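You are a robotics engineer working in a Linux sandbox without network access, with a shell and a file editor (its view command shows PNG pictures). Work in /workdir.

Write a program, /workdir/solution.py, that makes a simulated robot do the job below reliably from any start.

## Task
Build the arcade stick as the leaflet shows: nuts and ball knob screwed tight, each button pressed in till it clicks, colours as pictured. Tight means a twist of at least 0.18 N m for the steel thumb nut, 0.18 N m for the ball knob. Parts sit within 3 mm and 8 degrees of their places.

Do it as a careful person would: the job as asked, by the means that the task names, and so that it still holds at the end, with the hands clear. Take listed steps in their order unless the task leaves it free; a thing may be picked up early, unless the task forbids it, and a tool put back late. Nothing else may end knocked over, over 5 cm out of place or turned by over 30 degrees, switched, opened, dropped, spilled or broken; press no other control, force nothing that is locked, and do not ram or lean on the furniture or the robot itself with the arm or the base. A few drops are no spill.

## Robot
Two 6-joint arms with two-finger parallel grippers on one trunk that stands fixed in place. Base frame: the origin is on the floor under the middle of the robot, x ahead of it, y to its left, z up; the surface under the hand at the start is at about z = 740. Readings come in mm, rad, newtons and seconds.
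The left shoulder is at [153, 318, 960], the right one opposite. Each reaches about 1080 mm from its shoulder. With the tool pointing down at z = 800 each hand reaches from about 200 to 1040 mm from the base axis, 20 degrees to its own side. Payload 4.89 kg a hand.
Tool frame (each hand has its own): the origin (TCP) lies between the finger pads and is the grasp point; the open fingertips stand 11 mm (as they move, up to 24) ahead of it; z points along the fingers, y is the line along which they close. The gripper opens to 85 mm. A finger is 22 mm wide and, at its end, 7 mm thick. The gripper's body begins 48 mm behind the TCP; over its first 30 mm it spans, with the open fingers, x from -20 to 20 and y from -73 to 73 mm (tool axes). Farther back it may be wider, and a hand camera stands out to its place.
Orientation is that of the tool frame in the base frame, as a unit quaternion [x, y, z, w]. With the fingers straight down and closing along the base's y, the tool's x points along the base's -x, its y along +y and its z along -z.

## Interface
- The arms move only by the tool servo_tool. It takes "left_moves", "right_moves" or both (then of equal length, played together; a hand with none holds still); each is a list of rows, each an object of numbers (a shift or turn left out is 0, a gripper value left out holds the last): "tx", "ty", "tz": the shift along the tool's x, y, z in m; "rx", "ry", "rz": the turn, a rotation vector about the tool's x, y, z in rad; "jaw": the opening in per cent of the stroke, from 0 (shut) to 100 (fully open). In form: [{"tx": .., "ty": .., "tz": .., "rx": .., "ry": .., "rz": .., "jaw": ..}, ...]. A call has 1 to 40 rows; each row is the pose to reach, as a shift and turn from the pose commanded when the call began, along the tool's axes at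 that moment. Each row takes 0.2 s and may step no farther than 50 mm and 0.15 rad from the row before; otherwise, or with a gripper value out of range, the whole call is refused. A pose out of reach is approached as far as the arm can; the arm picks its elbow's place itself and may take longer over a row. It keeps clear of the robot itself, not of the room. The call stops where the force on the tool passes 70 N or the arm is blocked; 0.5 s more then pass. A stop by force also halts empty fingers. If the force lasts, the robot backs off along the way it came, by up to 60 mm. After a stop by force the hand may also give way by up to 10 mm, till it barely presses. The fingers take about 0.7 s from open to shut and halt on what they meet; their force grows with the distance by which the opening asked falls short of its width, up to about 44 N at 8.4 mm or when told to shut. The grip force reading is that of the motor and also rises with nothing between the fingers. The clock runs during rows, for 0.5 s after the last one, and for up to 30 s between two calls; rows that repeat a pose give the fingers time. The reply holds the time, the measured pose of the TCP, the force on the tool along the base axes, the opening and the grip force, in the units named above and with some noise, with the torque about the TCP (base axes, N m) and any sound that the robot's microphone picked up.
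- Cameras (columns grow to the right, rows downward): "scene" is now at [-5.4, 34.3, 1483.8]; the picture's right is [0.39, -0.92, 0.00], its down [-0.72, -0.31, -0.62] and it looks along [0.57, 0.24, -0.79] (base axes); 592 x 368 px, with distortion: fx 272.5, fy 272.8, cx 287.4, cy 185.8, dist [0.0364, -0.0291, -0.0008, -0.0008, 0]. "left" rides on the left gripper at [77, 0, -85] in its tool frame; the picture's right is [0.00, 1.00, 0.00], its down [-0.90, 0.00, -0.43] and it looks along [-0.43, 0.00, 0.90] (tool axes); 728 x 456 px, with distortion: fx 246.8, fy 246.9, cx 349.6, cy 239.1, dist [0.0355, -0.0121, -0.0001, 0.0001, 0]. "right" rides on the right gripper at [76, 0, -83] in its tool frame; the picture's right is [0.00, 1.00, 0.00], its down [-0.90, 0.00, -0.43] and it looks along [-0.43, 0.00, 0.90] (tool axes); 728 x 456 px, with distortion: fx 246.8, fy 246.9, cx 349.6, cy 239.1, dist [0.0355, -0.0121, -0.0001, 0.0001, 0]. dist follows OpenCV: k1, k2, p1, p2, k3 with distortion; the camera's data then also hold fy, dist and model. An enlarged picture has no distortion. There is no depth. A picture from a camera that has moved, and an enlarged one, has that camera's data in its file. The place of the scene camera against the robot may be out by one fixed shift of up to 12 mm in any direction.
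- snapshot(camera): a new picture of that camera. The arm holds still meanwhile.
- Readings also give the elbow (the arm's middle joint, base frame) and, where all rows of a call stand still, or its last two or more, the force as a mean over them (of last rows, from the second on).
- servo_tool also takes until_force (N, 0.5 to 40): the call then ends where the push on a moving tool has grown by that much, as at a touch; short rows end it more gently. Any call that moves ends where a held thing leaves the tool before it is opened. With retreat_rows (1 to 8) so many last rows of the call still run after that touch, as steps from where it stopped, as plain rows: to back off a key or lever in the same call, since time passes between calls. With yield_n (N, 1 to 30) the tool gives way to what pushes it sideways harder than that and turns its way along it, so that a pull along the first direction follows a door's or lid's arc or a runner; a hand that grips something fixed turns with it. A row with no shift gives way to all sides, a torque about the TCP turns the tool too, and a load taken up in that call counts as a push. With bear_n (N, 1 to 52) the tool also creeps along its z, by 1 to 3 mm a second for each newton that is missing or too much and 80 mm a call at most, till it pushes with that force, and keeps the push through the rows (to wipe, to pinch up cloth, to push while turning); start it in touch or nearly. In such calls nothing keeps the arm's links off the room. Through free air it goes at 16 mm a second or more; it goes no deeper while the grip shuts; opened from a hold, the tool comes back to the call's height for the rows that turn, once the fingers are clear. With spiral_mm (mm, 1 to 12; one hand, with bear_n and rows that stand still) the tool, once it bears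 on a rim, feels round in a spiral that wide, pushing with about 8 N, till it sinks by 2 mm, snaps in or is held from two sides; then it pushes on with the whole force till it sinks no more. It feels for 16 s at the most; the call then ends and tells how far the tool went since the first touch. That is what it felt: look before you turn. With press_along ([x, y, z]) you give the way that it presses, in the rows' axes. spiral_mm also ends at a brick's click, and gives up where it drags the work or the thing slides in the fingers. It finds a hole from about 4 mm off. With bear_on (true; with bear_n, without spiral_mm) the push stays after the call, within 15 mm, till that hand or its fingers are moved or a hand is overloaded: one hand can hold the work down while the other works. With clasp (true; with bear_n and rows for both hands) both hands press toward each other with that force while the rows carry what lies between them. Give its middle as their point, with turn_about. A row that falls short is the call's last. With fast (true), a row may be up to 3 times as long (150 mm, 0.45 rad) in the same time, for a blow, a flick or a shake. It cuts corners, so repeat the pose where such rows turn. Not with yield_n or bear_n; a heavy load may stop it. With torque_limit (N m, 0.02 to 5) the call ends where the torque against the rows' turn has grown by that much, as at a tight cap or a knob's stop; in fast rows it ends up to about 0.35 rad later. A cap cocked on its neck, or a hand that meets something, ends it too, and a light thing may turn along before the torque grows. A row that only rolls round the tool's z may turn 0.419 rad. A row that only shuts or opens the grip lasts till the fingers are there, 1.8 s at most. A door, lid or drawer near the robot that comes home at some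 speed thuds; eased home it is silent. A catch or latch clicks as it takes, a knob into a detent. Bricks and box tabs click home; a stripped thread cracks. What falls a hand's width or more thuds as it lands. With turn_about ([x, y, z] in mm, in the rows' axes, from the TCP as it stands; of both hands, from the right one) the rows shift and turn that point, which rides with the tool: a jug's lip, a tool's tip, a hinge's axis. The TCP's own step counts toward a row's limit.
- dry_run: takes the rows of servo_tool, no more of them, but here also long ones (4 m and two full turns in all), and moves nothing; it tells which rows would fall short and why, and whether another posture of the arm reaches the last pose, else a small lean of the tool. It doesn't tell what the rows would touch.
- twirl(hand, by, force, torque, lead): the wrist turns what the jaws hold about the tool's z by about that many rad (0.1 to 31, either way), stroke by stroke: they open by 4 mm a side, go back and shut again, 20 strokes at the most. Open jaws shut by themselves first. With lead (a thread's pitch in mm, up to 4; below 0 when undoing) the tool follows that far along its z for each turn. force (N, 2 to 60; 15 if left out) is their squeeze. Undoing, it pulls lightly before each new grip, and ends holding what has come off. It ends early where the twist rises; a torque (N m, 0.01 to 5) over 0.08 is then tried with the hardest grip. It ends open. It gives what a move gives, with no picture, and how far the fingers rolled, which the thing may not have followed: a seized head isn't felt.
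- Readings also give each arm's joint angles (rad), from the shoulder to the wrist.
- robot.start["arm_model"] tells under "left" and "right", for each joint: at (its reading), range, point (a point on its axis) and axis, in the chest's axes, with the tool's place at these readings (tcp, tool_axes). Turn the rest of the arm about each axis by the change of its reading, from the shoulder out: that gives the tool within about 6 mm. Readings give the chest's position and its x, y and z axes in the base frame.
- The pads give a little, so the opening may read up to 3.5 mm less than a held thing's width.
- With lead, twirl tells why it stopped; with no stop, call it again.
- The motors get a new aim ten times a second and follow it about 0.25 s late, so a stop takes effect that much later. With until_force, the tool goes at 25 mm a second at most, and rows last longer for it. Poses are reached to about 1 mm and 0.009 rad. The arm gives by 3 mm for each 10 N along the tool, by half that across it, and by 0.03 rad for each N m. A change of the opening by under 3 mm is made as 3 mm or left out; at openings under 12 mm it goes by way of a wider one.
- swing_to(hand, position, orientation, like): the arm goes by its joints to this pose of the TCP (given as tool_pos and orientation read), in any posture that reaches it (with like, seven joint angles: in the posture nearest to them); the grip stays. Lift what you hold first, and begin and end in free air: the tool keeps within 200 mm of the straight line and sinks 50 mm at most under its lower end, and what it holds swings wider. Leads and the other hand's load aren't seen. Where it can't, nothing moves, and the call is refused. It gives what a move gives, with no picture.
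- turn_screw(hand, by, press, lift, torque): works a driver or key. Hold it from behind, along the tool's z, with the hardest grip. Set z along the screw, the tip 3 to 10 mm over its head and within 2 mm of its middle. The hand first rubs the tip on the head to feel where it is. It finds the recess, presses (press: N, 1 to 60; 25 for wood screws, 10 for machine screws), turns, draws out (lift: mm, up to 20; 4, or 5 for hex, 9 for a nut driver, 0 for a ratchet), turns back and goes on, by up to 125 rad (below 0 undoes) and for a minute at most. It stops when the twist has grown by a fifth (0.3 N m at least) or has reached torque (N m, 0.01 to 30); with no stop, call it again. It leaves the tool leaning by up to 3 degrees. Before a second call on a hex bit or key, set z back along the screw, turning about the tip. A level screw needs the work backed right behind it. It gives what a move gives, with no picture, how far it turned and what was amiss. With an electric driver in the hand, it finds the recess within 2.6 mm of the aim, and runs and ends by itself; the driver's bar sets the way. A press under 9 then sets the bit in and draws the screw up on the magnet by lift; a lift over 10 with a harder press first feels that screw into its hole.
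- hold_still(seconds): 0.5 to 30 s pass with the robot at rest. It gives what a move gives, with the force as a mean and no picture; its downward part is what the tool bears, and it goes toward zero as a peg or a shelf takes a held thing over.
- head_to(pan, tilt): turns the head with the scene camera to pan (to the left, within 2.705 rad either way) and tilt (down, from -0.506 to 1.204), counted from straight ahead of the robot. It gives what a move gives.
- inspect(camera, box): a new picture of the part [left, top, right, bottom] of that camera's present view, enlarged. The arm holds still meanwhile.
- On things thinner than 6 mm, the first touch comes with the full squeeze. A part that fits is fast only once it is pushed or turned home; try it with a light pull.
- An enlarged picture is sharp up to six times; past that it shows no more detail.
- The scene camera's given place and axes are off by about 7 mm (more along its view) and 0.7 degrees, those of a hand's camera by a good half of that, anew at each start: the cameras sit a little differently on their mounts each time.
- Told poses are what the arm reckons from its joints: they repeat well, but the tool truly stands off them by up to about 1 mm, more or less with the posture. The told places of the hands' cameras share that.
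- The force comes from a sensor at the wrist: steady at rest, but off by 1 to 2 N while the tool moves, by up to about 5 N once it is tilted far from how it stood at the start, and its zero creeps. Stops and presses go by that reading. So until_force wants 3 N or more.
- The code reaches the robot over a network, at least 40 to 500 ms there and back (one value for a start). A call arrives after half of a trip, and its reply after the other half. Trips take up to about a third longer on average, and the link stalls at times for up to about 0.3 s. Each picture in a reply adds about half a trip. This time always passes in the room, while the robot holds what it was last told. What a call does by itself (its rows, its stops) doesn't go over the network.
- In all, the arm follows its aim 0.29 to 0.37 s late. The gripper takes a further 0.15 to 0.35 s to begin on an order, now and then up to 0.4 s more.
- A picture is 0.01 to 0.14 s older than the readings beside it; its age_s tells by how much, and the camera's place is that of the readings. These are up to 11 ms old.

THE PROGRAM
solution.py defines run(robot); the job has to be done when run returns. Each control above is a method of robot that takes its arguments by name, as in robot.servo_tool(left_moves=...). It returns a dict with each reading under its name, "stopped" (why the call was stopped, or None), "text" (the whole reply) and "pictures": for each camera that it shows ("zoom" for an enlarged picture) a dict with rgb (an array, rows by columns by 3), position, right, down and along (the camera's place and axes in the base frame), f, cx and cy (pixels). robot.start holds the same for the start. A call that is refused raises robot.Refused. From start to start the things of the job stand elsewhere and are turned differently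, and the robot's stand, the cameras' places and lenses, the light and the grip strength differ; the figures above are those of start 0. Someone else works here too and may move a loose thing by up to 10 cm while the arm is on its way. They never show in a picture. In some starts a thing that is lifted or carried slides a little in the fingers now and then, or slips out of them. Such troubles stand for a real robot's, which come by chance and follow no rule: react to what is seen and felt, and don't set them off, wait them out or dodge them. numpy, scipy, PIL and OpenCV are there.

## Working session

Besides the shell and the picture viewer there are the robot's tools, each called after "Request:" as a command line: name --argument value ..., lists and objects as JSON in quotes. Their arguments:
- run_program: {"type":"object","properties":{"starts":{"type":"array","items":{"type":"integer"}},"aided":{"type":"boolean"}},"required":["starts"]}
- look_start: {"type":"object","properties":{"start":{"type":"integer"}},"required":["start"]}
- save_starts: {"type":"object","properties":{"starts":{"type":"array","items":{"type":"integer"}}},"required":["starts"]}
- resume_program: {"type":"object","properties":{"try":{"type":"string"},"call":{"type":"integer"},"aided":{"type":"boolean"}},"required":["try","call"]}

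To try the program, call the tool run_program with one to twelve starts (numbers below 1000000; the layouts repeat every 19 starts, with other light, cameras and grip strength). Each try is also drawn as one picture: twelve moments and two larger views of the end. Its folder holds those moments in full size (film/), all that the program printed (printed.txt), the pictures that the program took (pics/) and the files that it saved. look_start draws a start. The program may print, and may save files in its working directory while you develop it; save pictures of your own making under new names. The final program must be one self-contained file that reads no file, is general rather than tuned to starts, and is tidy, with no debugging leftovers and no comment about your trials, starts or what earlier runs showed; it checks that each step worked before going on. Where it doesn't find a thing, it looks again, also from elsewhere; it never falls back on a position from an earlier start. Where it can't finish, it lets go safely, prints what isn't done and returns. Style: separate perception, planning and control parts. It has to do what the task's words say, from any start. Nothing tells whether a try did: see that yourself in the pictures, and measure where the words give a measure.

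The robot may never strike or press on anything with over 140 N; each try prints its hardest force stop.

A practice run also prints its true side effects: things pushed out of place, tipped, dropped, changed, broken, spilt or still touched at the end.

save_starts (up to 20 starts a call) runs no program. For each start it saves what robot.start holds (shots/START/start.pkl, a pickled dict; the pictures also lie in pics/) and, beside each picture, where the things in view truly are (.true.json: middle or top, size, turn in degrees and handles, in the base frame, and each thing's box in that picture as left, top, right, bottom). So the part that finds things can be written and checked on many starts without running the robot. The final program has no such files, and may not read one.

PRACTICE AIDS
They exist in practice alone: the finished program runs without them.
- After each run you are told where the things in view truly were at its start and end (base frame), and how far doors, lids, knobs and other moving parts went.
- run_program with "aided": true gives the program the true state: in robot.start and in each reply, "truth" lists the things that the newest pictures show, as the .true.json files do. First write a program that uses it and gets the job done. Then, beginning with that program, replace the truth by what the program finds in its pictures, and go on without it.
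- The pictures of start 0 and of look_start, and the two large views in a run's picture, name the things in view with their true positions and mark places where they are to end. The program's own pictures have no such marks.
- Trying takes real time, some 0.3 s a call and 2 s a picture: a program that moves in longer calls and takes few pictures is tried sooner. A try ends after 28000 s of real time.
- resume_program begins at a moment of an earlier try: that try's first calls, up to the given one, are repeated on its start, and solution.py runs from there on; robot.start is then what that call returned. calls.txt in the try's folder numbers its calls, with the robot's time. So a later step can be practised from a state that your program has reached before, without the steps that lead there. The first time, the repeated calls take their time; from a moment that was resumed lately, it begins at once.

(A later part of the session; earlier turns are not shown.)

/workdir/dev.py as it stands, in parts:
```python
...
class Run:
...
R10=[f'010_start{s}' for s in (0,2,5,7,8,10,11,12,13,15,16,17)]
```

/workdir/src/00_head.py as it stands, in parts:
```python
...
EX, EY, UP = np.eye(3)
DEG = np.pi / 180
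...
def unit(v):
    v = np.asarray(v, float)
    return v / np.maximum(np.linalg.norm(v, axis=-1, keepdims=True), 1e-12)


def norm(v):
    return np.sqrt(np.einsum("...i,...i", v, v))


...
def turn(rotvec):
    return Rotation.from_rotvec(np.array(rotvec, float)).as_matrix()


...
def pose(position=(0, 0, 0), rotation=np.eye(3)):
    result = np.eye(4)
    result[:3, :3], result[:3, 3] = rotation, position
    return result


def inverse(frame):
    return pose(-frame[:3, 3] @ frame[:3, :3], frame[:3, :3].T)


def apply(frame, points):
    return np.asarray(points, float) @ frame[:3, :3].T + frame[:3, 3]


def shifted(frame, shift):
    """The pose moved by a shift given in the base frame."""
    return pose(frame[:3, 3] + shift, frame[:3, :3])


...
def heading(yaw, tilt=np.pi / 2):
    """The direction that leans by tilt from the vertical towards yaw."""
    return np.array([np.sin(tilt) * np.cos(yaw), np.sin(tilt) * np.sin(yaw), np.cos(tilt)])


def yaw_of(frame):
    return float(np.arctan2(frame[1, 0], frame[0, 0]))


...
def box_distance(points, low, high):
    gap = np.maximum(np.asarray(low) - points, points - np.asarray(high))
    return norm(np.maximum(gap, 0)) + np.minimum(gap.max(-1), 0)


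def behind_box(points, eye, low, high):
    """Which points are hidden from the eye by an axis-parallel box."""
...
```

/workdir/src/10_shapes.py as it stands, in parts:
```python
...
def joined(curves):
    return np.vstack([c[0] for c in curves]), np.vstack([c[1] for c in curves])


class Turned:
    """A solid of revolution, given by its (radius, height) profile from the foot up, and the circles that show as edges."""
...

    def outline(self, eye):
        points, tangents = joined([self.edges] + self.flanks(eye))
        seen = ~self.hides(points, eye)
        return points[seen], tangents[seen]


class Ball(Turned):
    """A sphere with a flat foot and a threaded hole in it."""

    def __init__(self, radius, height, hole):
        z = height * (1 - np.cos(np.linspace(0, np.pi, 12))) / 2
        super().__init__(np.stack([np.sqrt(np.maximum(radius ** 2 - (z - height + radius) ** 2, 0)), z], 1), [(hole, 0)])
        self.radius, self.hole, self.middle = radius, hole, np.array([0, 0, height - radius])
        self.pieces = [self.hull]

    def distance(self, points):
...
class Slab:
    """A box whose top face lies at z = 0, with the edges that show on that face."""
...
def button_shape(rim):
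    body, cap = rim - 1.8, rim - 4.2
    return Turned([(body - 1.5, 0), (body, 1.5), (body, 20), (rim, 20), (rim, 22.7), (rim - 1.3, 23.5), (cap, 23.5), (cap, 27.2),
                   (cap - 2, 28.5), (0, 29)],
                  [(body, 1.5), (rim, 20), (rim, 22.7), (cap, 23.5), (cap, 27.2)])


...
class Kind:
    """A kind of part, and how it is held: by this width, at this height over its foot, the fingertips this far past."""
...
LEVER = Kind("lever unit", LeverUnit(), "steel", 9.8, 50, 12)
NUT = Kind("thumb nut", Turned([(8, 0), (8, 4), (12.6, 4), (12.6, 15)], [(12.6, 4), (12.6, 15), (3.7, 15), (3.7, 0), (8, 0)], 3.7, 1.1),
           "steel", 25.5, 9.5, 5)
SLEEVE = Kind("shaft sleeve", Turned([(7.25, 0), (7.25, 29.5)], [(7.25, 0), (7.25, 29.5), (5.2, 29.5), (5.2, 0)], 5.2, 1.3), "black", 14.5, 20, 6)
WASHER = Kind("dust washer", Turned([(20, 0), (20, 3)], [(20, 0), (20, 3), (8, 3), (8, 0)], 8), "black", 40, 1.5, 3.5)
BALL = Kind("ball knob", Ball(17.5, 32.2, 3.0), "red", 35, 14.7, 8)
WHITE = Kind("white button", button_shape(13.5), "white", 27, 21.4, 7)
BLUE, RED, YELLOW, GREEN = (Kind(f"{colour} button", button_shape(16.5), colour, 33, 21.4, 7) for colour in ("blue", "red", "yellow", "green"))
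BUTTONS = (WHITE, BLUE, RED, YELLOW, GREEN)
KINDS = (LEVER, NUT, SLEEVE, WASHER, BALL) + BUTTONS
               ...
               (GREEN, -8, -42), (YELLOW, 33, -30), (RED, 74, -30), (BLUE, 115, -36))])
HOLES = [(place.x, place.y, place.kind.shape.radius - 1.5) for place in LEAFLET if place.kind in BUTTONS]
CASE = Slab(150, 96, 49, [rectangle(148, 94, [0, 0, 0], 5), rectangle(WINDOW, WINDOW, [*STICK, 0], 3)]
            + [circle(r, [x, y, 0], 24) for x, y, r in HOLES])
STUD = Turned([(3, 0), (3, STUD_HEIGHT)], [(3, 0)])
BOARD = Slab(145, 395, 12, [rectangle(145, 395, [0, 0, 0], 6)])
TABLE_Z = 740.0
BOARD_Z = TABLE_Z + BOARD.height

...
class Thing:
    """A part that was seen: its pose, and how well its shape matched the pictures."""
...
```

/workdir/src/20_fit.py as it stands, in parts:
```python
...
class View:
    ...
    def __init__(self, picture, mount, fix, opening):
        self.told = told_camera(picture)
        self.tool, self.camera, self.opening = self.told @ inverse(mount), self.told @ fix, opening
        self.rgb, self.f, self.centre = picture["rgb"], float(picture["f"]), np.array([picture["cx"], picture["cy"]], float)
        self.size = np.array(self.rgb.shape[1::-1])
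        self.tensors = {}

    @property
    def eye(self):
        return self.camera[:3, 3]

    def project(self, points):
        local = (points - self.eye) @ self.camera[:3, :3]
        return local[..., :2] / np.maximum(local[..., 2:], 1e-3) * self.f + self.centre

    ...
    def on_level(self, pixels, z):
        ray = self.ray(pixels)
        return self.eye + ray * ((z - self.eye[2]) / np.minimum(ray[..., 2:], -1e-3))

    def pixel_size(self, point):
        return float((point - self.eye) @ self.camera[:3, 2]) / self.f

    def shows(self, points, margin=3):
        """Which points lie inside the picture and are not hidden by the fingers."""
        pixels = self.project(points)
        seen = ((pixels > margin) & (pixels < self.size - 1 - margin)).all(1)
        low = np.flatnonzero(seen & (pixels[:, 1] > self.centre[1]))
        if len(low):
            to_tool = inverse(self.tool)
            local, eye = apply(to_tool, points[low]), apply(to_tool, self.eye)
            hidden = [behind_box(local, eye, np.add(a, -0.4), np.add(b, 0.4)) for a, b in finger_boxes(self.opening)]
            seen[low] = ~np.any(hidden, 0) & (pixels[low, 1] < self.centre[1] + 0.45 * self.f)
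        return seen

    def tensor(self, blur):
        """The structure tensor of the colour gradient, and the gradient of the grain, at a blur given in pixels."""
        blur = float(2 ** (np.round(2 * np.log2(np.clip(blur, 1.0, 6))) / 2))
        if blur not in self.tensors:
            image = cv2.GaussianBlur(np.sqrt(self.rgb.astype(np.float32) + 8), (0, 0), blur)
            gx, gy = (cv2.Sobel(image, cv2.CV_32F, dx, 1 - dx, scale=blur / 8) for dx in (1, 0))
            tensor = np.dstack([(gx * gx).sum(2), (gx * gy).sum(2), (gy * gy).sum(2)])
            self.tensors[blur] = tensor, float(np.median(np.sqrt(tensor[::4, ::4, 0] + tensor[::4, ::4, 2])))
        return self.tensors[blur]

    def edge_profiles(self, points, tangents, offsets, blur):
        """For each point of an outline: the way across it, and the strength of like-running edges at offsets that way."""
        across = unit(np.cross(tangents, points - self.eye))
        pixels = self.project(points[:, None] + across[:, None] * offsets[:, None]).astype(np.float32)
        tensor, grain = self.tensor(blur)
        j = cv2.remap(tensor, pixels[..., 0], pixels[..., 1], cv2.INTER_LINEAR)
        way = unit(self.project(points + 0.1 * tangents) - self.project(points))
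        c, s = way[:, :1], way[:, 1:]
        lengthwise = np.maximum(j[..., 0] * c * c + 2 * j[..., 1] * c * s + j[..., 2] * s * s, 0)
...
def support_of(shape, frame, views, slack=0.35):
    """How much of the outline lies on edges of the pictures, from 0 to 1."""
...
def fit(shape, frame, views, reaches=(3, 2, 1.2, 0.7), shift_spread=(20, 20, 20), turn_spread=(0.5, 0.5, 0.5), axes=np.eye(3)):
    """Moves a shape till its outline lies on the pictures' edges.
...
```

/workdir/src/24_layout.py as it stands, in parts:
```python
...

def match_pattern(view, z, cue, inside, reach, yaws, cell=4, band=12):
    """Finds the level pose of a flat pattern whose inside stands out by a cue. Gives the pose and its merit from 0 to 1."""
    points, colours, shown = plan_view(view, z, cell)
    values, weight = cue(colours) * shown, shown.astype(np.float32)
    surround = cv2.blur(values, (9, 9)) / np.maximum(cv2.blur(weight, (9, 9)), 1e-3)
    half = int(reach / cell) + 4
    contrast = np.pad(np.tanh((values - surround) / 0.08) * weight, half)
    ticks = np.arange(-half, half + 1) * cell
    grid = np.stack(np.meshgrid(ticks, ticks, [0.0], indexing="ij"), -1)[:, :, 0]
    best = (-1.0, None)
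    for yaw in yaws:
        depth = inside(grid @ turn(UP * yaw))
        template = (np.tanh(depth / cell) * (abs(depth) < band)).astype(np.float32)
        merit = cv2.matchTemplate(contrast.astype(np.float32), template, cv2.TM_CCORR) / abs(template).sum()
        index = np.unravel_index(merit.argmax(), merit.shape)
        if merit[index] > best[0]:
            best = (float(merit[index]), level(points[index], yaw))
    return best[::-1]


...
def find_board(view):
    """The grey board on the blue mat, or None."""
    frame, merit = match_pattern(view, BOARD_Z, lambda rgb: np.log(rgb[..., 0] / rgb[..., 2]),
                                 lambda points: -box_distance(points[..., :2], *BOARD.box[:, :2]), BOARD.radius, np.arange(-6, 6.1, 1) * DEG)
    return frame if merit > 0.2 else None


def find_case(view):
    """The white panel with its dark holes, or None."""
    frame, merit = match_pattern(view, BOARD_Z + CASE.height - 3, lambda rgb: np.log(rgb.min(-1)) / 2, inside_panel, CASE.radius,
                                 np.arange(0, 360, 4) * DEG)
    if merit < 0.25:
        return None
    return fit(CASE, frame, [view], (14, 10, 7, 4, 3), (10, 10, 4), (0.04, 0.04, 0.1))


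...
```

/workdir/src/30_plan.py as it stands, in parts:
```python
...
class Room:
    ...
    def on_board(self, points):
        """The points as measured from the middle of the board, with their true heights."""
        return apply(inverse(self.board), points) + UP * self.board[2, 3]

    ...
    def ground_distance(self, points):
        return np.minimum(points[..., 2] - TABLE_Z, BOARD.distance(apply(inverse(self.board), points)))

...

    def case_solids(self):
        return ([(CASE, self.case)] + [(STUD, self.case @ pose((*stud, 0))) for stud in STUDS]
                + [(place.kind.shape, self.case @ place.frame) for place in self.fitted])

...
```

View /workdir/tmp/a.png

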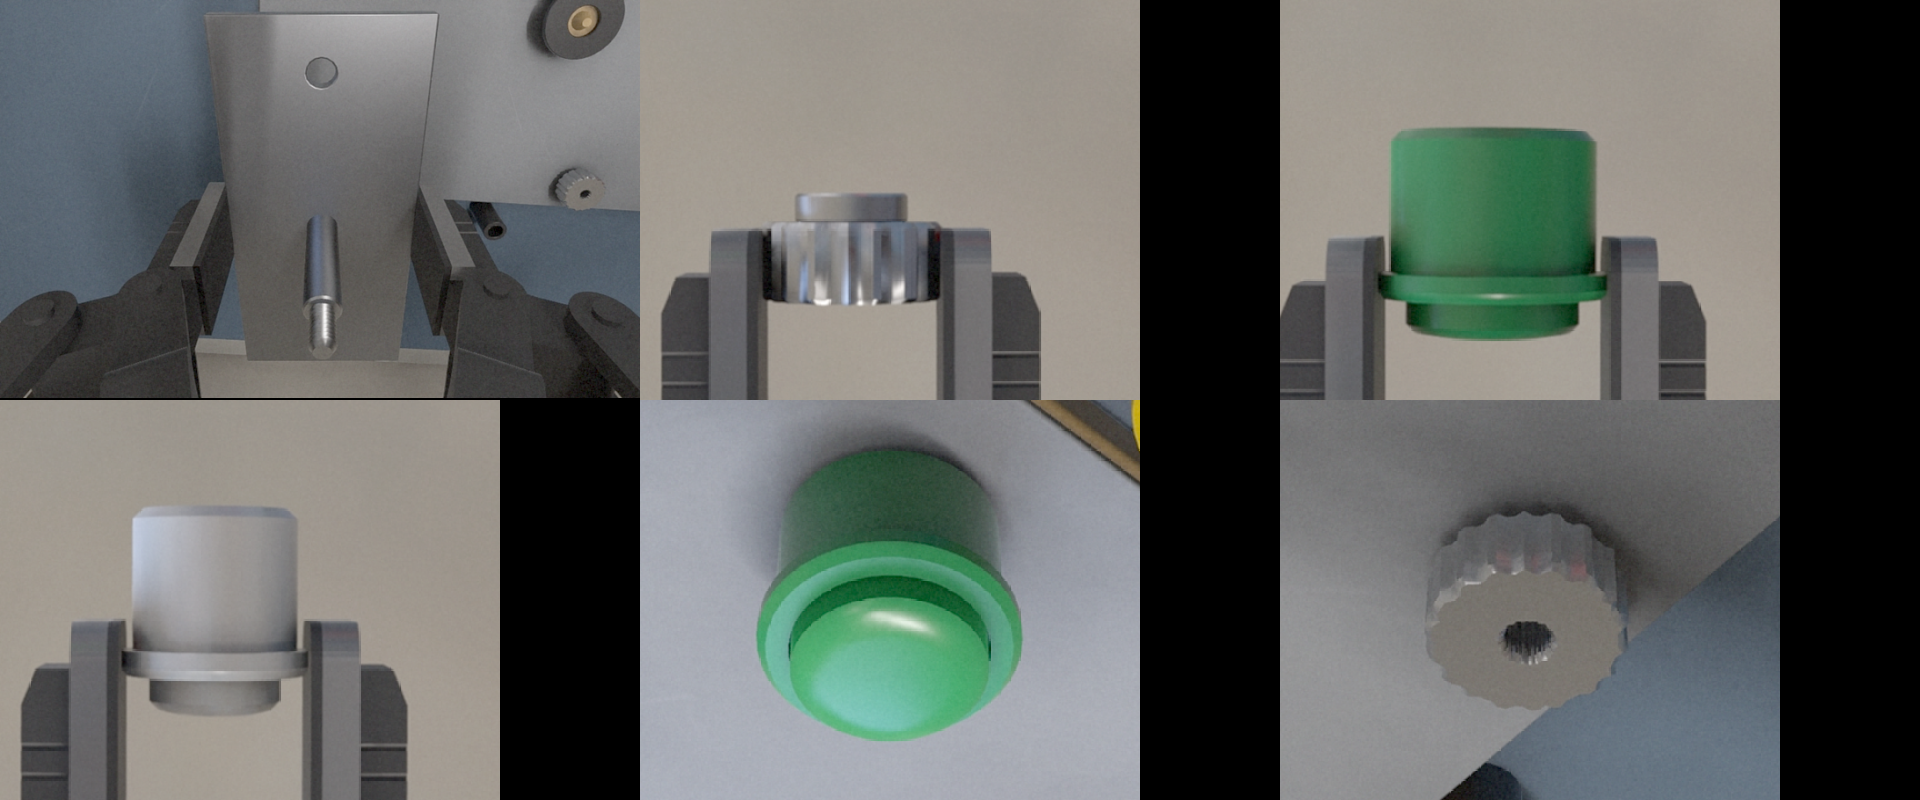

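```bash
cd /workdir; python3 - <<'E'
p='src/10_shapes.py'; s=open(p).read()
s=s.replace('''    body, cap = rim - 1.8, rim - 4.2
    return Turned([(body - 1.5, 0), (body, 1.5), (body, 20), (rim, 20), (rim, 22.7), (rim - 1.3, 23.5), (cap, 23.5), (cap, 27.2),
                   (cap - 2, 28.5), (0, 29)],
                  [(body, 1.5), (rim, 20), (rim, 22.7), (cap, 23.5), (cap, 27.2)])
''','''    body, cap = rim - 1.9, rim - 4.25
    return Turned([(body - 1.5, 0), (body, 1.5), (body, 20.2), (rim, 20.2), (rim, 22.4), (rim - 1.3, 23.5), (cap, 23.5), (cap, 27.2),
                   (cap - 2, 28.5), (0, 29)],
                  [(body, 1.5), (rim, 20.2), (rim, 22.4), (cap, 23.5), (cap, 27.2)])
''')
s=s.replace("Turned([(8, 0), (8, 4), (12.6, 4), (12.6, 15)], [(12.6, 4), (12.6, 15), (3.7, 15), (3.7, 0), (8, 0)], 3.7, 1.1)","Turned([(8, 0), (8, 4), (12.5, 4), (12.5, 14.7)], [(12.5, 4), (12.5, 14.7), (3.5, 14.7), (3.5, 0), (8, 0)], 3.5, 1.1)")
s=s.replace("Turned([(7.25, 0), (7.25, 29.5)], [(7.25, 0), (7.25, 29.5), (5.2, 29.5), (5.2, 0)], 5.2, 1.3)","Turned([(7.3, 0), (7.3, 29.3)], [(7.3, 0), (7.3, 29.3), (5, 29.3), (5, 0)], 5, 1.3)")
s=s.replace("Turned([(20, 0), (20, 3)], [(20, 0), (20, 3), (8, 3), (8, 0)], 8)","Turned([(19.9, 0), (19.9, 2.9)], [(19.9, 0), (19.9, 2.9), (8, 2.9), (8, 0)], 8)")
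s=s.replace("Ball(17.5, 32.2, 3.0)","Ball(17.4, 32.1, 3.0)")
s=s.replace("button_shape(13.5)","button_shape(13.6)").replace("button_shape(16.5)","button_shape(16.6)").replace("place.kind.shape.radius - 1.5","place.kind.width / 2 - 1.5")
s=s.replace('''    def outline(self, eye):
        return self.edges


def button''','''    def outline(self, eye):
        return self.edges


class Board(Slab):
    """A slab whose sides show as well."""

    def outline(self, eye):
        points, tangents = self.edges
        foot = points - UP * self.height
        seen = (np.cross(tangents, UP) * (eye - foot)).sum(1) > 0.25 * norm(eye - foot)
        return joined([self.edges, (foot[seen], tangents[seen])])


def button''')
s=s.replace("BOARD = Slab(","BOARD = Board(")
s=s.replace('''BUTTONS = (WHITE''','''STAND = Kind("washer stand", Turned([(12, 0), (12, 12), (5, 12), (5, 17)], [(12, 12)]), "wood", 24, 0, 0)
UNKNOWN = Kind("something", Turned([(17, 0), (17, 32)], [(17, 32)]), "any", 34, 0, 0)
BUTTONS = (WHITE''')
open(p,'w').write(s)

p='src/20_fit.py'; s=open(p).read()
s=s.replace('''        self.tensors = {}
''','''        self.tensors, self.screens = {}, []
''')
s=s.replace('''        """Which points lie inside the picture and are not hidden by the fingers."""''','''        """Which points lie inside the picture and are hidden neither by the fingers nor by a screen (a pose and a box)."""''')
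s=s.replace('''self.centre[1] + 0.45 * self.f)
        return seen
''','''self.centre[1] + 0.45 * self.f)
        for frame, box in self.screens:
            to_box = inverse(frame)
            seen &= ~behind_box(apply(to_box, points), apply(to_box, self.eye), *box)
        return seen

    def silhouette(self, pieces, grow=0.0):
        """A mask of the pixels that convex sets of points cover, grown by some mm."""
        mask = np.zeros(self.rgb.shape[:2], np.uint8)
        for points in pieces:
            points = points[(points - self.eye) @ self.camera[:3, 2] > 15]
            if len(points) > 2:
                corners = cv2.convexHull(np.round(self.project(points)).astype(np.int32))
                cv2.fillConvexPoly(mask, corners, 1)
                if grow:
                    cv2.polylines(mask, [corners], True, 1, int(2 * grow / self.pixel_size(points.mean(0))) + 1)
        return mask > 0

    def covered_by(self, shape, frame, grow=0.0):
        return self.silhouette([apply(frame, piece) for piece in shape.pieces], grow)
''')
open(p,'w').write(s)

p='src/24_layout.py'; s=open(p).read()
s=s.replace("cell=4, band=12):","band, cell=4):")
s=s.replace('''    surround = cv2.blur(values, (9, 9)) / np.maximum(cv2.blur(weight, (9, 9)), 1e-3)
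    half = int(reach / cell) + 4
''','''    window = (3 * band // cell,) * 2
    surround = cv2.blur(values, window) / np.maximum(cv2.blur(weight, window), 1e-3)
    half = int((reach + band) / cell)
''')
s=s.replace('''        merit = cv2.matchTemplate(contrast.astype(np.float32), template, cv2.TM_CCORR) / abs(template).sum()
''','''        halves = [template * (side * (grid @ heading(yaw)) > 0) for side in (-1, 1)]
        merits = [cv2.matchTemplate(contrast.astype(np.float32), part, cv2.TM_CCORR) / abs(part).sum() for part in halves]
        merit = 0.5 * np.min(merits, 0) + 0.5 * np.mean(merits, 0)
''')
s=s.replace("np.arange(-6, 6.1, 1) * DEG)","np.arange(-6, 6.1, 1) * DEG, 24)").replace("np.arange(0, 360, 4) * DEG)","np.arange(0, 360, 4) * DEG, 12)")
s=s.replace("return frame if merit > 0.2 else None","return frame if merit > 0.3 else None").replace("    return best[::-1]","    MERITS.append(best[0])\n    return best[::-1]")
open(p,'w').write(s)
E
cat > src/26_parts.py <<'E'
# ======================================================================================================================
# Perception: finding the parts and telling how they lie
# ======================================================================================================================

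HUES = {"red": lambda r, g, b: (r > 1.9 * g) & (r > 1.7 * b),
        "yellow": lambda r, g, b: (g > 1.9 * b) & (r > 0.85 * g) & (r < 1.7 * g),
        "green": lambda r, g, b: (g > 1.4 * r) & (g > 1.25 * b),
        "blue": lambda r, g, b: (b > 1.72 * g) & (b > 2.2 * r)}
GOOD_MATCH, FAIR_MATCH = 0.62, 0.45


def lying(tilts, count=12, spins=(0,)):
    return [turn(UP * a * 2 * np.pi / count) @ turn(EY * tilt * DEG) @ turn(UP * spin * DEG)
            for tilt in tilts for a in range(count if tilt % 180 else 1) for spin in spins]


def attitudes(kind):
    """The ways a part may lie: the usual ones, and the others."""
    if kind is LEVER:
        return lying([0], spins=range(0, 180, 6)), lying([20], 36, (0, 90)) + lying([45, 95, 150], 24, (0, 90))
    others = {NUT: lying([25, 55, 90, 125, 180]), SLEEVE: lying([30, 60, 90]), WASHER: lying([20, 40]), BALL: []}
    return lying([0]), others[kind] if kind in others else lying([22, 45, 65, 125, 180]) + lying([84], 24)


def resting(shape, rotation, ground, view, pixel):
    """The pose of a shape that lies on level ground with its middle at that pixel."""
    height = ground - ((shape.hull - shape.middle) @ rotation[2]).min()
    return pose(view.on_level(pixel, height) - rotation @ shape.middle, rotation)


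def settle(thing, views, reaches=(2, 1.2, 0.7), sink=0.4):
    """Fits a part that lies on the table to the pictures. One that stands on end keeps its attitude."""
    shape, frame = thing.kind.shape, thing.frame
    ground = apply(frame, shape.hull)[:, 2].min()
    if abs(frame[2, 2]) > 0.9999:
        frame = fit(shape, frame, views, reaches, (5, 5, sink), (1e-3, 1e-3, 0.1 if thing.kind is LEVER else 1e-3))
    else:
        for stage in (reaches[:2], reaches[1:]):
            frame = resting(shape, frame[:3, :3], ground, views[0], views[0].project(apply(frame, shape.middle)))
            frame = fit(shape, frame, views, stage, (5, 5, 2 * sink), (0.2, 0.2, 0.2))
    return Thing(thing.kind, frame, support_of(shape, frame, views))


class Finder:
    """Explains the colours and edges of one picture by parts."""

    LEVEL, CELL, BINS, SPAN = 770.0, 0.8, 8, 330.0

    def __init__(self, view, room):
        self.view, self.room = view, room
        r, g, b = np.moveaxis(cv2.GaussianBlur(view.rgb.astype(np.float32), (0, 0), 1.2) + 4, -1, 0)
        self.hues = {name: test(r, g, b) for name, test in HUES.items()}
        self.light = (r + g + b) / 3
        self.pixels = np.stack(np.meshgrid(*map(np.arange, view.size)), -1)
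        self.free = self.open_table()
        self.origin = view.on_level(view.size / 2, self.LEVEL)[:2] - self.SPAN
        self.edges, self.closeness = self.find_edges()

    def open_table(self):
        """The pixels that show the mat or the board."""
        view, room = self.view, self.room
        points = view.on_level(self.pixels[::4, ::4], TABLE_Z)
        local = room.on_board(points)
        free = ((local[..., :2] > room.MAT[0]) & (local[..., :2] < room.MAT[1])).all(-1) & (unit(view.eye - points)[..., 2] > 0.4)
        free &= view.shows(points.reshape(-1, 3), -1).reshape(free.shape)
        free = cv2.erode(cv2.resize(free.astype(np.uint8), tuple(view.size), interpolation=cv2.INTER_NEAREST), np.ones((7, 7), np.uint8)) > 0
        free &= ~view.silhouette([room.leaflet_points()], 3)
        for shape, frame in room.case_solids():
            free &= ~view.covered_by(shape, frame, 2.5)
        return free

    def cells(self, points):
        """Where the eye's rays through these points meet the finder's grid."""
        ray = points - self.view.eye
        return ((self.view.eye + ray * (self.LEVEL - self.view.eye[2]) / ray[..., 2:])[..., :2] - self.origin) / self.CELL

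    def bins(self, start, end):
        return np.round(np.arctan2(*(end - start).T[::-1]) * self.BINS / np.pi).astype(int) % self.BINS

    def find_edges(self):
        """The sharp edges, less the board's own, and for each direction a map of how close a grid cell lies to one."""
        view = self.view
        tensor, grain = view.tensor(1.0)
        xx, xy, yy = np.moveaxis(tensor, -1, 0)
        across, strength = 0.5 * np.arctan2(2 * xy, xx - yy), np.hypot(xx - yy, 2 * xy) ** 0.5 / (1.5 * grain + 0.04)
        dx, dy = (np.clip(100 * strength * part(across), -3e4, 3e4).astype(np.int16) for part in (np.cos, np.sin))
        rows, columns = np.nonzero((cv2.Canny(dx, dy, 110, 220, L2gradient=True) > 0) & self.free)
        pixels, way = np.stack([columns, rows], 1), np.stack([-np.sin(across[rows, columns]), np.cos(across[rows, columns])], 1)
        cells = self.cells(view.on_level(pixels, self.LEVEL))
        bins = self.bins(cells, self.cells(view.on_level(pixels + way, self.LEVEL)))
        size = int(2 * self.SPAN / self.CELL)
        keep = ((cells > 0) & (cells < size - 1)).all(1)
        for z in (BOARD_Z, BOARD_Z - 4, BOARD_Z - 8, TABLE_Z):
            local = self.room.on_board(view.on_level(pixels, z))[:, :2]
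            for axis in (0, 1):
                keep &= ~((abs(box_distance(local, *BOARD.box[:, :2])) < 2.5) & (abs(abs(local[:, axis]) - BOARD.box[1, axis]) < 2.5)
                          & (bins == (1 - axis) * self.BINS // 2))
        edges = np.zeros(self.free.shape, bool)
        edges[rows[keep], columns[keep]] = True
        closeness = np.zeros((self.BINS, size, size), np.float32)
        x, y = np.round(cells[keep]).astype(int).T
        offsets = np.array([(i, j) for i in range(-4, 5) for j in range(-4, 5) if i * i + j * j < 18])
        steps = [(np.exp(-0.5 * (norm(offset) * self.CELL / 1.2) ** 2) * weight, offset, aside)
                 for offset in offsets for aside, weight in ((0, 1), (-1, 0.7), (1, 0.7))]
        for value, (i, j), aside in sorted(steps, key=lambda step: step[0]):
            closeness[(bins[keep] + aside) % self.BINS, np.clip(x + i, 0, size - 1), np.clip(y + j, 0, size - 1)] = value
        return edges, closeness

    def slide(self, shape, frame, reach):
        """Slides a shape over the table to where its outline meets most edges. Gives the share that does, and the pose."""
        points, tangents = shape.outline(apply(inverse(frame), self.view.eye))
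        stride = 1 + len(points) // 90
        points, tangents = apply(frame, points[::stride]), tangents[::stride] @ frame[:3, :3].T
        cells, span, step = self.cells(points), int(reach / self.CELL), 1 + int(reach > 25)
        bins, corner = self.bins(cells, self.cells(points + tangents)), np.round(cells).astype(int) - span
        inside = ((corner >= 0) & (corner + 2 * span < self.closeness.shape[1])).all(1)
        if not inside.any():
            return 0.0, frame
        windows = np.lib.stride_tricks.sliding_window_view(self.closeness, (2 * span + 1,) * 2, (1, 2))[..., ::step, ::step]
        shares = windows[bins[inside], corner[inside, 0], corner[inside, 1]].sum(0) / len(points)
        best = np.unravel_index(shares.argmax(), shares.shape)
        scale = (apply(frame, shape.middle)[2] - self.view.eye[2]) / (self.LEVEL - self.view.eye[2])
        return float(shares[best]), shifted(frame, np.append((np.array(best) * step - span) * self.CELL * scale, 0))

    def grounds(self, kind, pixel, reach):
        """The heights at which a part seen at this pixel may stand."""
        edge = box_distance(self.room.on_board(self.view.on_level(pixel, BOARD_Z + 10))[:2], *BOARD.box[:, :2])
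        levels = [BOARD_Z] * bool(edge < reach + 12) + [TABLE_Z] * bool(edge > -reach - 12)
        return levels + [BOARD_Z + STAND_TOP] * (kind is WASHER and BOARD_Z in levels)

    def looks_right(self, thing):
        """Whether a part has the colour of its kind, shows well enough, and is not sunk into the board or the case."""
        shape, view = thing.kind.shape, self.view
        hull, covered = apply(thing.frame, shape.hull), view.covered_by(shape, thing.frame)
        if (covered & self.free).sum() < 0.6 * covered.sum() or view.shows(hull).mean() < 0.6:
            return False
        if self.room.ground_distance(hull).min() < -2.5 or self.room.ground_distance(hull).min() > 3 + STAND_TOP * (thing.kind is WASHER):
            return False
        if thing.kind.colour in HUES:
            return self.hues[thing.kind.colour][covered & self.free].mean() > 0.4
        around = view.covered_by(shape, thing.frame, 10) & ~view.covered_by(shape, thing.frame, 3)
        contrast = np.median(self.light[covered]) / np.median(self.light[around])
        coloured = max(mask[covered].mean() for mask in self.hues.values())
        return coloured < 0.3 and {"white": contrast > 0.95, "black": contrast < 1.3}.get(thing.kind.colour, True)

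    def explain(self, kinds, pixel, extent):
        """The part that best explains a patch of the picture, or None."""
        found = []
        for unusual in (0, 1):
            for kind in kinds:
                reach = float(np.clip(extent / 2 - kind.shape.radius / 2, 9, 30)) + 25 * (kind is LEVER and extent < 130)
                tries = [self.slide(kind.shape, resting(kind.shape, rotation, ground, self.view, pixel), reach)
                         for rotation in attitudes(kind)[unusual] for ground in self.grounds(kind, pixel, reach)]
                for share, frame in sorted(tries, key=lambda item: -item[0])[:4 if unusual else 3]:
                    if share > 0.3:
                        thing = settle(Thing(kind, self.slide(kind.shape, frame, 4)[1]), [self.view], (3, 2, 1.2, 0.7)[kind is not LEVER:])
                        if thing.score > FAIR_MATCH and self.looks_right(thing):
                            found.append(thing)
            found.sort(key=lambda thing: -self.merit(thing))
            if found and found[0].score > GOOD_MATCH and 2.6 * found[0].kind.shape.radius + found[0].kind.shape.height > extent:
                break
        return found[0] if found else None

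    def merit(self, thing):
        """Favours parts that explain more of the picture, and those that stand as usual."""
        area = self.view.covered_by(thing.kind.shape, thing.frame).sum()
        return (thing.score - 0.3 + 0.05 * (thing.tilt < DEG)) * area ** 0.3

    def patches(self, mask, join):
        """The connected patches of a mask, the largest first: each one's pixels, middle, extent in mm, and mm per pixel."""
        count, labels, stats, _ = cv2.connectedComponentsWithStats(cv2.dilate(mask.astype(np.uint8), np.ones((join, join), np.uint8)))
        for label in 1 + np.argsort(-stats[1:, 4])[:30]:
            patch = mask & (labels == label)
            pixel, radius = cv2.minEnclosingCircle(self.pixels[patch].astype(np.float32))
            scale = self.view.pixel_size(self.view.on_level(np.array(pixel), self.LEVEL))
            yield patch, np.array(pixel), 2 * radius * scale, scale

    def parts(self, kinds):
        """All parts of these kinds that the picture shows, and what else stands there."""
        things, unknown = [], []
        for colour in (*HUES, None):
            wanted = [kind for kind in kinds if kind.colour == colour or colour is None and kind.colour not in HUES]
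            mask = (self.hues[colour] if colour else self.edges).copy()
            for _ in range(25):
                patch = next((p for p in self.patches(mask & self.free, 3 if colour else 9)
                              if p[2] > 11 and p[0].sum() * p[3] ** (2 if colour else 1) > (150 if colour else 45)), None)
                if patch is None:
                    break
                pixels, pixel, extent, _ = patch
                thing = self.explain([kind for kind in wanted if extent > 0.7 * kind.shape.radius], pixel, extent)
                covered = thing and self.view.covered_by(thing.kind.shape, thing.frame, 2.5)
                if thing and (covered & pixels).any():
                    things.append(thing)
                    self.free &= ~covered
                else:
                    mask &= ~pixels
                    ground = float(self.room.ground(self.view.on_level(pixel, BOARD_Z + 10)))
                    if colour is None and 15 < extent < 70:
                        unknown.append(Thing(UNKNOWN, resting(UNKNOWN.shape, np.eye(3), ground, self.view, pixel)))
        return things + unknown


E
python3 - <<'E'
p='/workdir/src/10_shapes.py'; s=open(p).read()
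s=s.replace("TABLE_Z = 740.0\n","TABLE_Z, STAND_TOP = 740.0, 12.0\n"); open(p,'w').write(s)
p='/workdir/src/30_plan.py'; s=open(p).read()
s=s.replace('''    def case_solids(self):''','''    def leaflet_points(self):
        """Points that fill the space of the leaflet, which stands like a tent."""
        depth = (self.LEAFLET_TOP - TABLE_Z) * np.tan(self.LEAFLET_LEAN)
        return apply(self.board, [(self.LEAFLET_FOOT + depth * (1 + side * (1 - rise)), y, TABLE_Z - BOARD_Z + rise * (self.LEAFLET_TOP - TABLE_Z))
                                  for side in (-1, 1) for rise in np.linspace(0, 1, 12) for y in np.linspace(-1, 1, 9) * self.LEAFLET_HALF_WIDTH])

    def case_solids(self):''')
open(p,'w').write(s)
E
echo "MERITS=[]" >> dev.py
cat > tmp/b1.py <<'E'
import os,sys; sys.path.insert(0,'/workdir')
from dev import *
out={}
for n in R10:
    r=Run(n); v=r.view(0); b=find_board(v); c=find_case(v); tb=r.meta[-1]['room']['board']; case=r.meta[-1]['room']['case']
    V=[r.view(i,True) for i in range(7)]
    for v in V: v.screens=[(case,CASE.box-[[0,0,15],[0,0,1]])]
    f=fit(BOARD,b,V,(20,12,7,4,2.5,1.5),(20,20,0.3),(1e-3,1e-3,0.03))
    print(n,b[:2,3]-tb[:2,3],np.round(MERITS[-2:],2),f[:3,3]-tb[:3,3],round(yaw_of(f)/DEG,2),round(support_of(BOARD,f,V,0.7),2))
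E
python3 tmp/b1.py
```

```text
010_start0 [1. 6.] [0.42 0.49] [-3.94  2.31 -0.17] 0.19 0.45
010_start2 [-9.  2.] [0.32 0.77] [-4.03  1.69 -0.69] -0.04 0.46Traceback (most recent call last):
  File "/workdir/tmp/b1.py", line 8, in <module>
    f=fit(BOARD,b,V,(20,12,7,4,2.5,1.5),(20,20,0.3),(1e-3,1e-3,0.03))
  File "/workdir/src/20_fit.py", line 146, in fit
    first, centre = frame, apply(frame, shape.middle)
                           ~~~~~^^^^^^^^^^^^^^^^^^^^^
  File "/workdir/src/00_head.py", line 57, in apply
    return np.asarray(points, float) @ frame[:3, :3].T + frame[:3, 3]
                                       ~~~~~^^^^^^^^
TypeError: 'NoneType' object is not subscriptable
```

```bash
cd /workdir && ls -la . src devsrc tmp runs && wc -l src/*.py devsrc/*.py dev.py fake.py
```

```text
.:
total 120
drwxr-xr-x 11 agent agent  4096 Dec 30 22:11 .
drwxr-xr-x 22 root  root   4096 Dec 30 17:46 ..
drwxr-xr-x  2 agent agent  4096 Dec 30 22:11 __pycache__
-rwxr-xr-x  1 agent agent   209 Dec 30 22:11 build.sh
-rw-r--r--  1 agent agent  2570 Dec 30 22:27 dev.py
drwxr-xr-x  2 agent agent  4096 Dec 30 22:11 devsrc
drwxr-xr-x  2 agent agent  4096 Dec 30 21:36 exp
-rw-r--r--  1 agent agent  2003 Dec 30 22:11 fake.py
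-rw-r--r--  1 agent agent   824 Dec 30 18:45 mont.py
drwxr-xr-x  2 agent agent  4096 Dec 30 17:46 pics
drwxr-xr-x 26 agent agent  4096 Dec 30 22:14 runs
drwxr-xr-x 21 agent agent  4096 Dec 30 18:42 shots
-rw-r--r--  1 agent agent 51169 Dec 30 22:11 solution.py
drwxr-xr-x  2 agent agent  4096 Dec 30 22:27 src
drwxr-xr-x  3 agent agent  4096 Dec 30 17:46 start0
drwxr-xr-x  2 agent agent  4096 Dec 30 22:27 tmp
-rw-r--r--  1 agent agent   836 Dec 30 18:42 tools_truth.py

devsrc:
total 16
drwxr-xr-x  2 agent agent 4096 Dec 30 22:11 .
drwxr-xr-x 11 agent agent 4096 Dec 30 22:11 ..
-rw-r--r--  1 agent agent 1511 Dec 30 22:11 collect.py
-rw-r--r--  1 agent agent 1653 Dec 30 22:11 record.py

runs:
total 104
drwxr-xr-x 26 agent agent 4096 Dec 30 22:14 .
drwxr-xr-x 11 agent agent 4096 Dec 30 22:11 ..
drwxr-xr-x  4 agent agent 4096 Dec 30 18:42 002_start0
drwxr-xr-x  4 agent agent 4096 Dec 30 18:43 003_start2
drwxr-xr-x  4 agent agent 4096 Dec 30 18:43 003_start8
drwxr-xr-x  4 agent agent 4096 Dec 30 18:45 004_start0
drwxr-xr-x  4 agent agent 4096 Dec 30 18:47 005_start15
drwxr-xr-x  4 agent agent 4096 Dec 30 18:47 005_start2
drwxr-xr-x  4 agent agent 4096 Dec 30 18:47 005_start7
drwxr-xr-x  4 agent agent 4096 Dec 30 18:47 005_start8
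drwxr-xr-x  4 agent agent 4096 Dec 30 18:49 006_start2
drwxr-xr-x  4 agent agent 4096 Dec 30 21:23 007_start2
drwxr-xr-x  4 agent agent 4096 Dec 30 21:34 008_start2
drwxr-xr-x  4 agent agent 4096 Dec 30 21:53 009_start2
drwxr-xr-x  4 agent agent 4096 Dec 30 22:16 010_start0
drwxr-xr-x  4 agent agent 4096 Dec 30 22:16 010_start10
drwxr-xr-x  4 agent agent 4096 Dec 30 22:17 010_start11
drwxr-xr-x  4 agent agent 4096 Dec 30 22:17 010_start12
drwxr-xr-x  4 agent agent 4096 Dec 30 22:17 010_start13
drwxr-xr-x  4 agent agent 4096 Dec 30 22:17 010_start15
drwxr-xr-x  4 agent agent 4096 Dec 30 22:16 010_start16
drwxr-xr-x  4 agent agent 4096 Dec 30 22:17 010_start17
drwxr-xr-x  4 agent agent 4096 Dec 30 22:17 010_start2
drwxr-xr-x  4 agent agent 4096 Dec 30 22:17 010_start5
drwxr-xr-x  4 agent agent 4096 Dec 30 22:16 010_start7
drwxr-xr-x  4 agent agent 4096 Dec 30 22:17 010_start8

src:
total 88
drwxr-xr-x  2 agent agent  4096 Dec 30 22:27 .
drwxr-xr-x 11 agent agent  4096 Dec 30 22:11 ..
-rw-r--r--  1 agent agent  3536 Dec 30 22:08 00_head.py
-rw-r--r--  1 agent agent 10907 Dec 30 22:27 10_shapes.py
-rw-r--r--  1 agent agent  8767 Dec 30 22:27 20_fit.py
-rw-r--r--  1 agent agent  4579 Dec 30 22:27 24_layout.py
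-rw-r--r--  1 agent agent 12513 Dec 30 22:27 26_parts.py
-rw-r--r--  1 agent agent 13815 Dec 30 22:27 30_plan.py
-rw-r--r--  1 agent agent  4587 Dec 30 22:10 40_arm.py
-rw-r--r--  1 agent agent  4070 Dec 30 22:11 50_job.py

tmp:
total 9496
drwxr-xr-x  2 agent agent    4096 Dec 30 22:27 .
drwxr-xr-x 11 agent agent    4096 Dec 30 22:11 ..
-rw-r--r--  1 agent agent 1481954 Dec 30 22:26 a.png
-rw-r--r--  1 agent agent 2397178 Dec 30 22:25 b.png
-rw-r--r--  1 agent agent     511 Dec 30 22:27 b1.py
-rw-r--r--  1 agent agent    3196 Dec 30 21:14 ba.py
-rw-r--r--  1 agent agent    2322 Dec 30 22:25 dims.py
-rw-r--r--  1 agent agent     402 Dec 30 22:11 f1.py
-rw-r--r--  1 agent agent    1196 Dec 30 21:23 g.py
-rw-r--r--  1 agent agent    1731 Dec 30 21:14 h.py
-rw-r--r--  1 agent agent 1888837 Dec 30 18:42 m0.png
-rw-r--r--  1 agent agent 1736042 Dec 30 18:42 m1.png
-rw-r--r--  1 agent agent 1861920 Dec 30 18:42 m2.png
-rw-r--r--  1 agent agent  306120 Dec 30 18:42 m3.png
-rw-r--r--  1 agent agent    1284 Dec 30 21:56 r.py
-rw-r--r--  1 agent agent    1218 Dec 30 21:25 t1.py
  120 src/00_head.py
  230 src/10_shapes.py
  165 src/20_fit.py
   86 src/24_layout.py
  202 src/26_parts.py
  228 src/30_plan.py
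   93 src/40_arm.py
   78 src/50_job.py
   28 devsrc/collect.py
   29 devsrc/record.py
   36 dev.py
   29 fake.py
 1324 total
```

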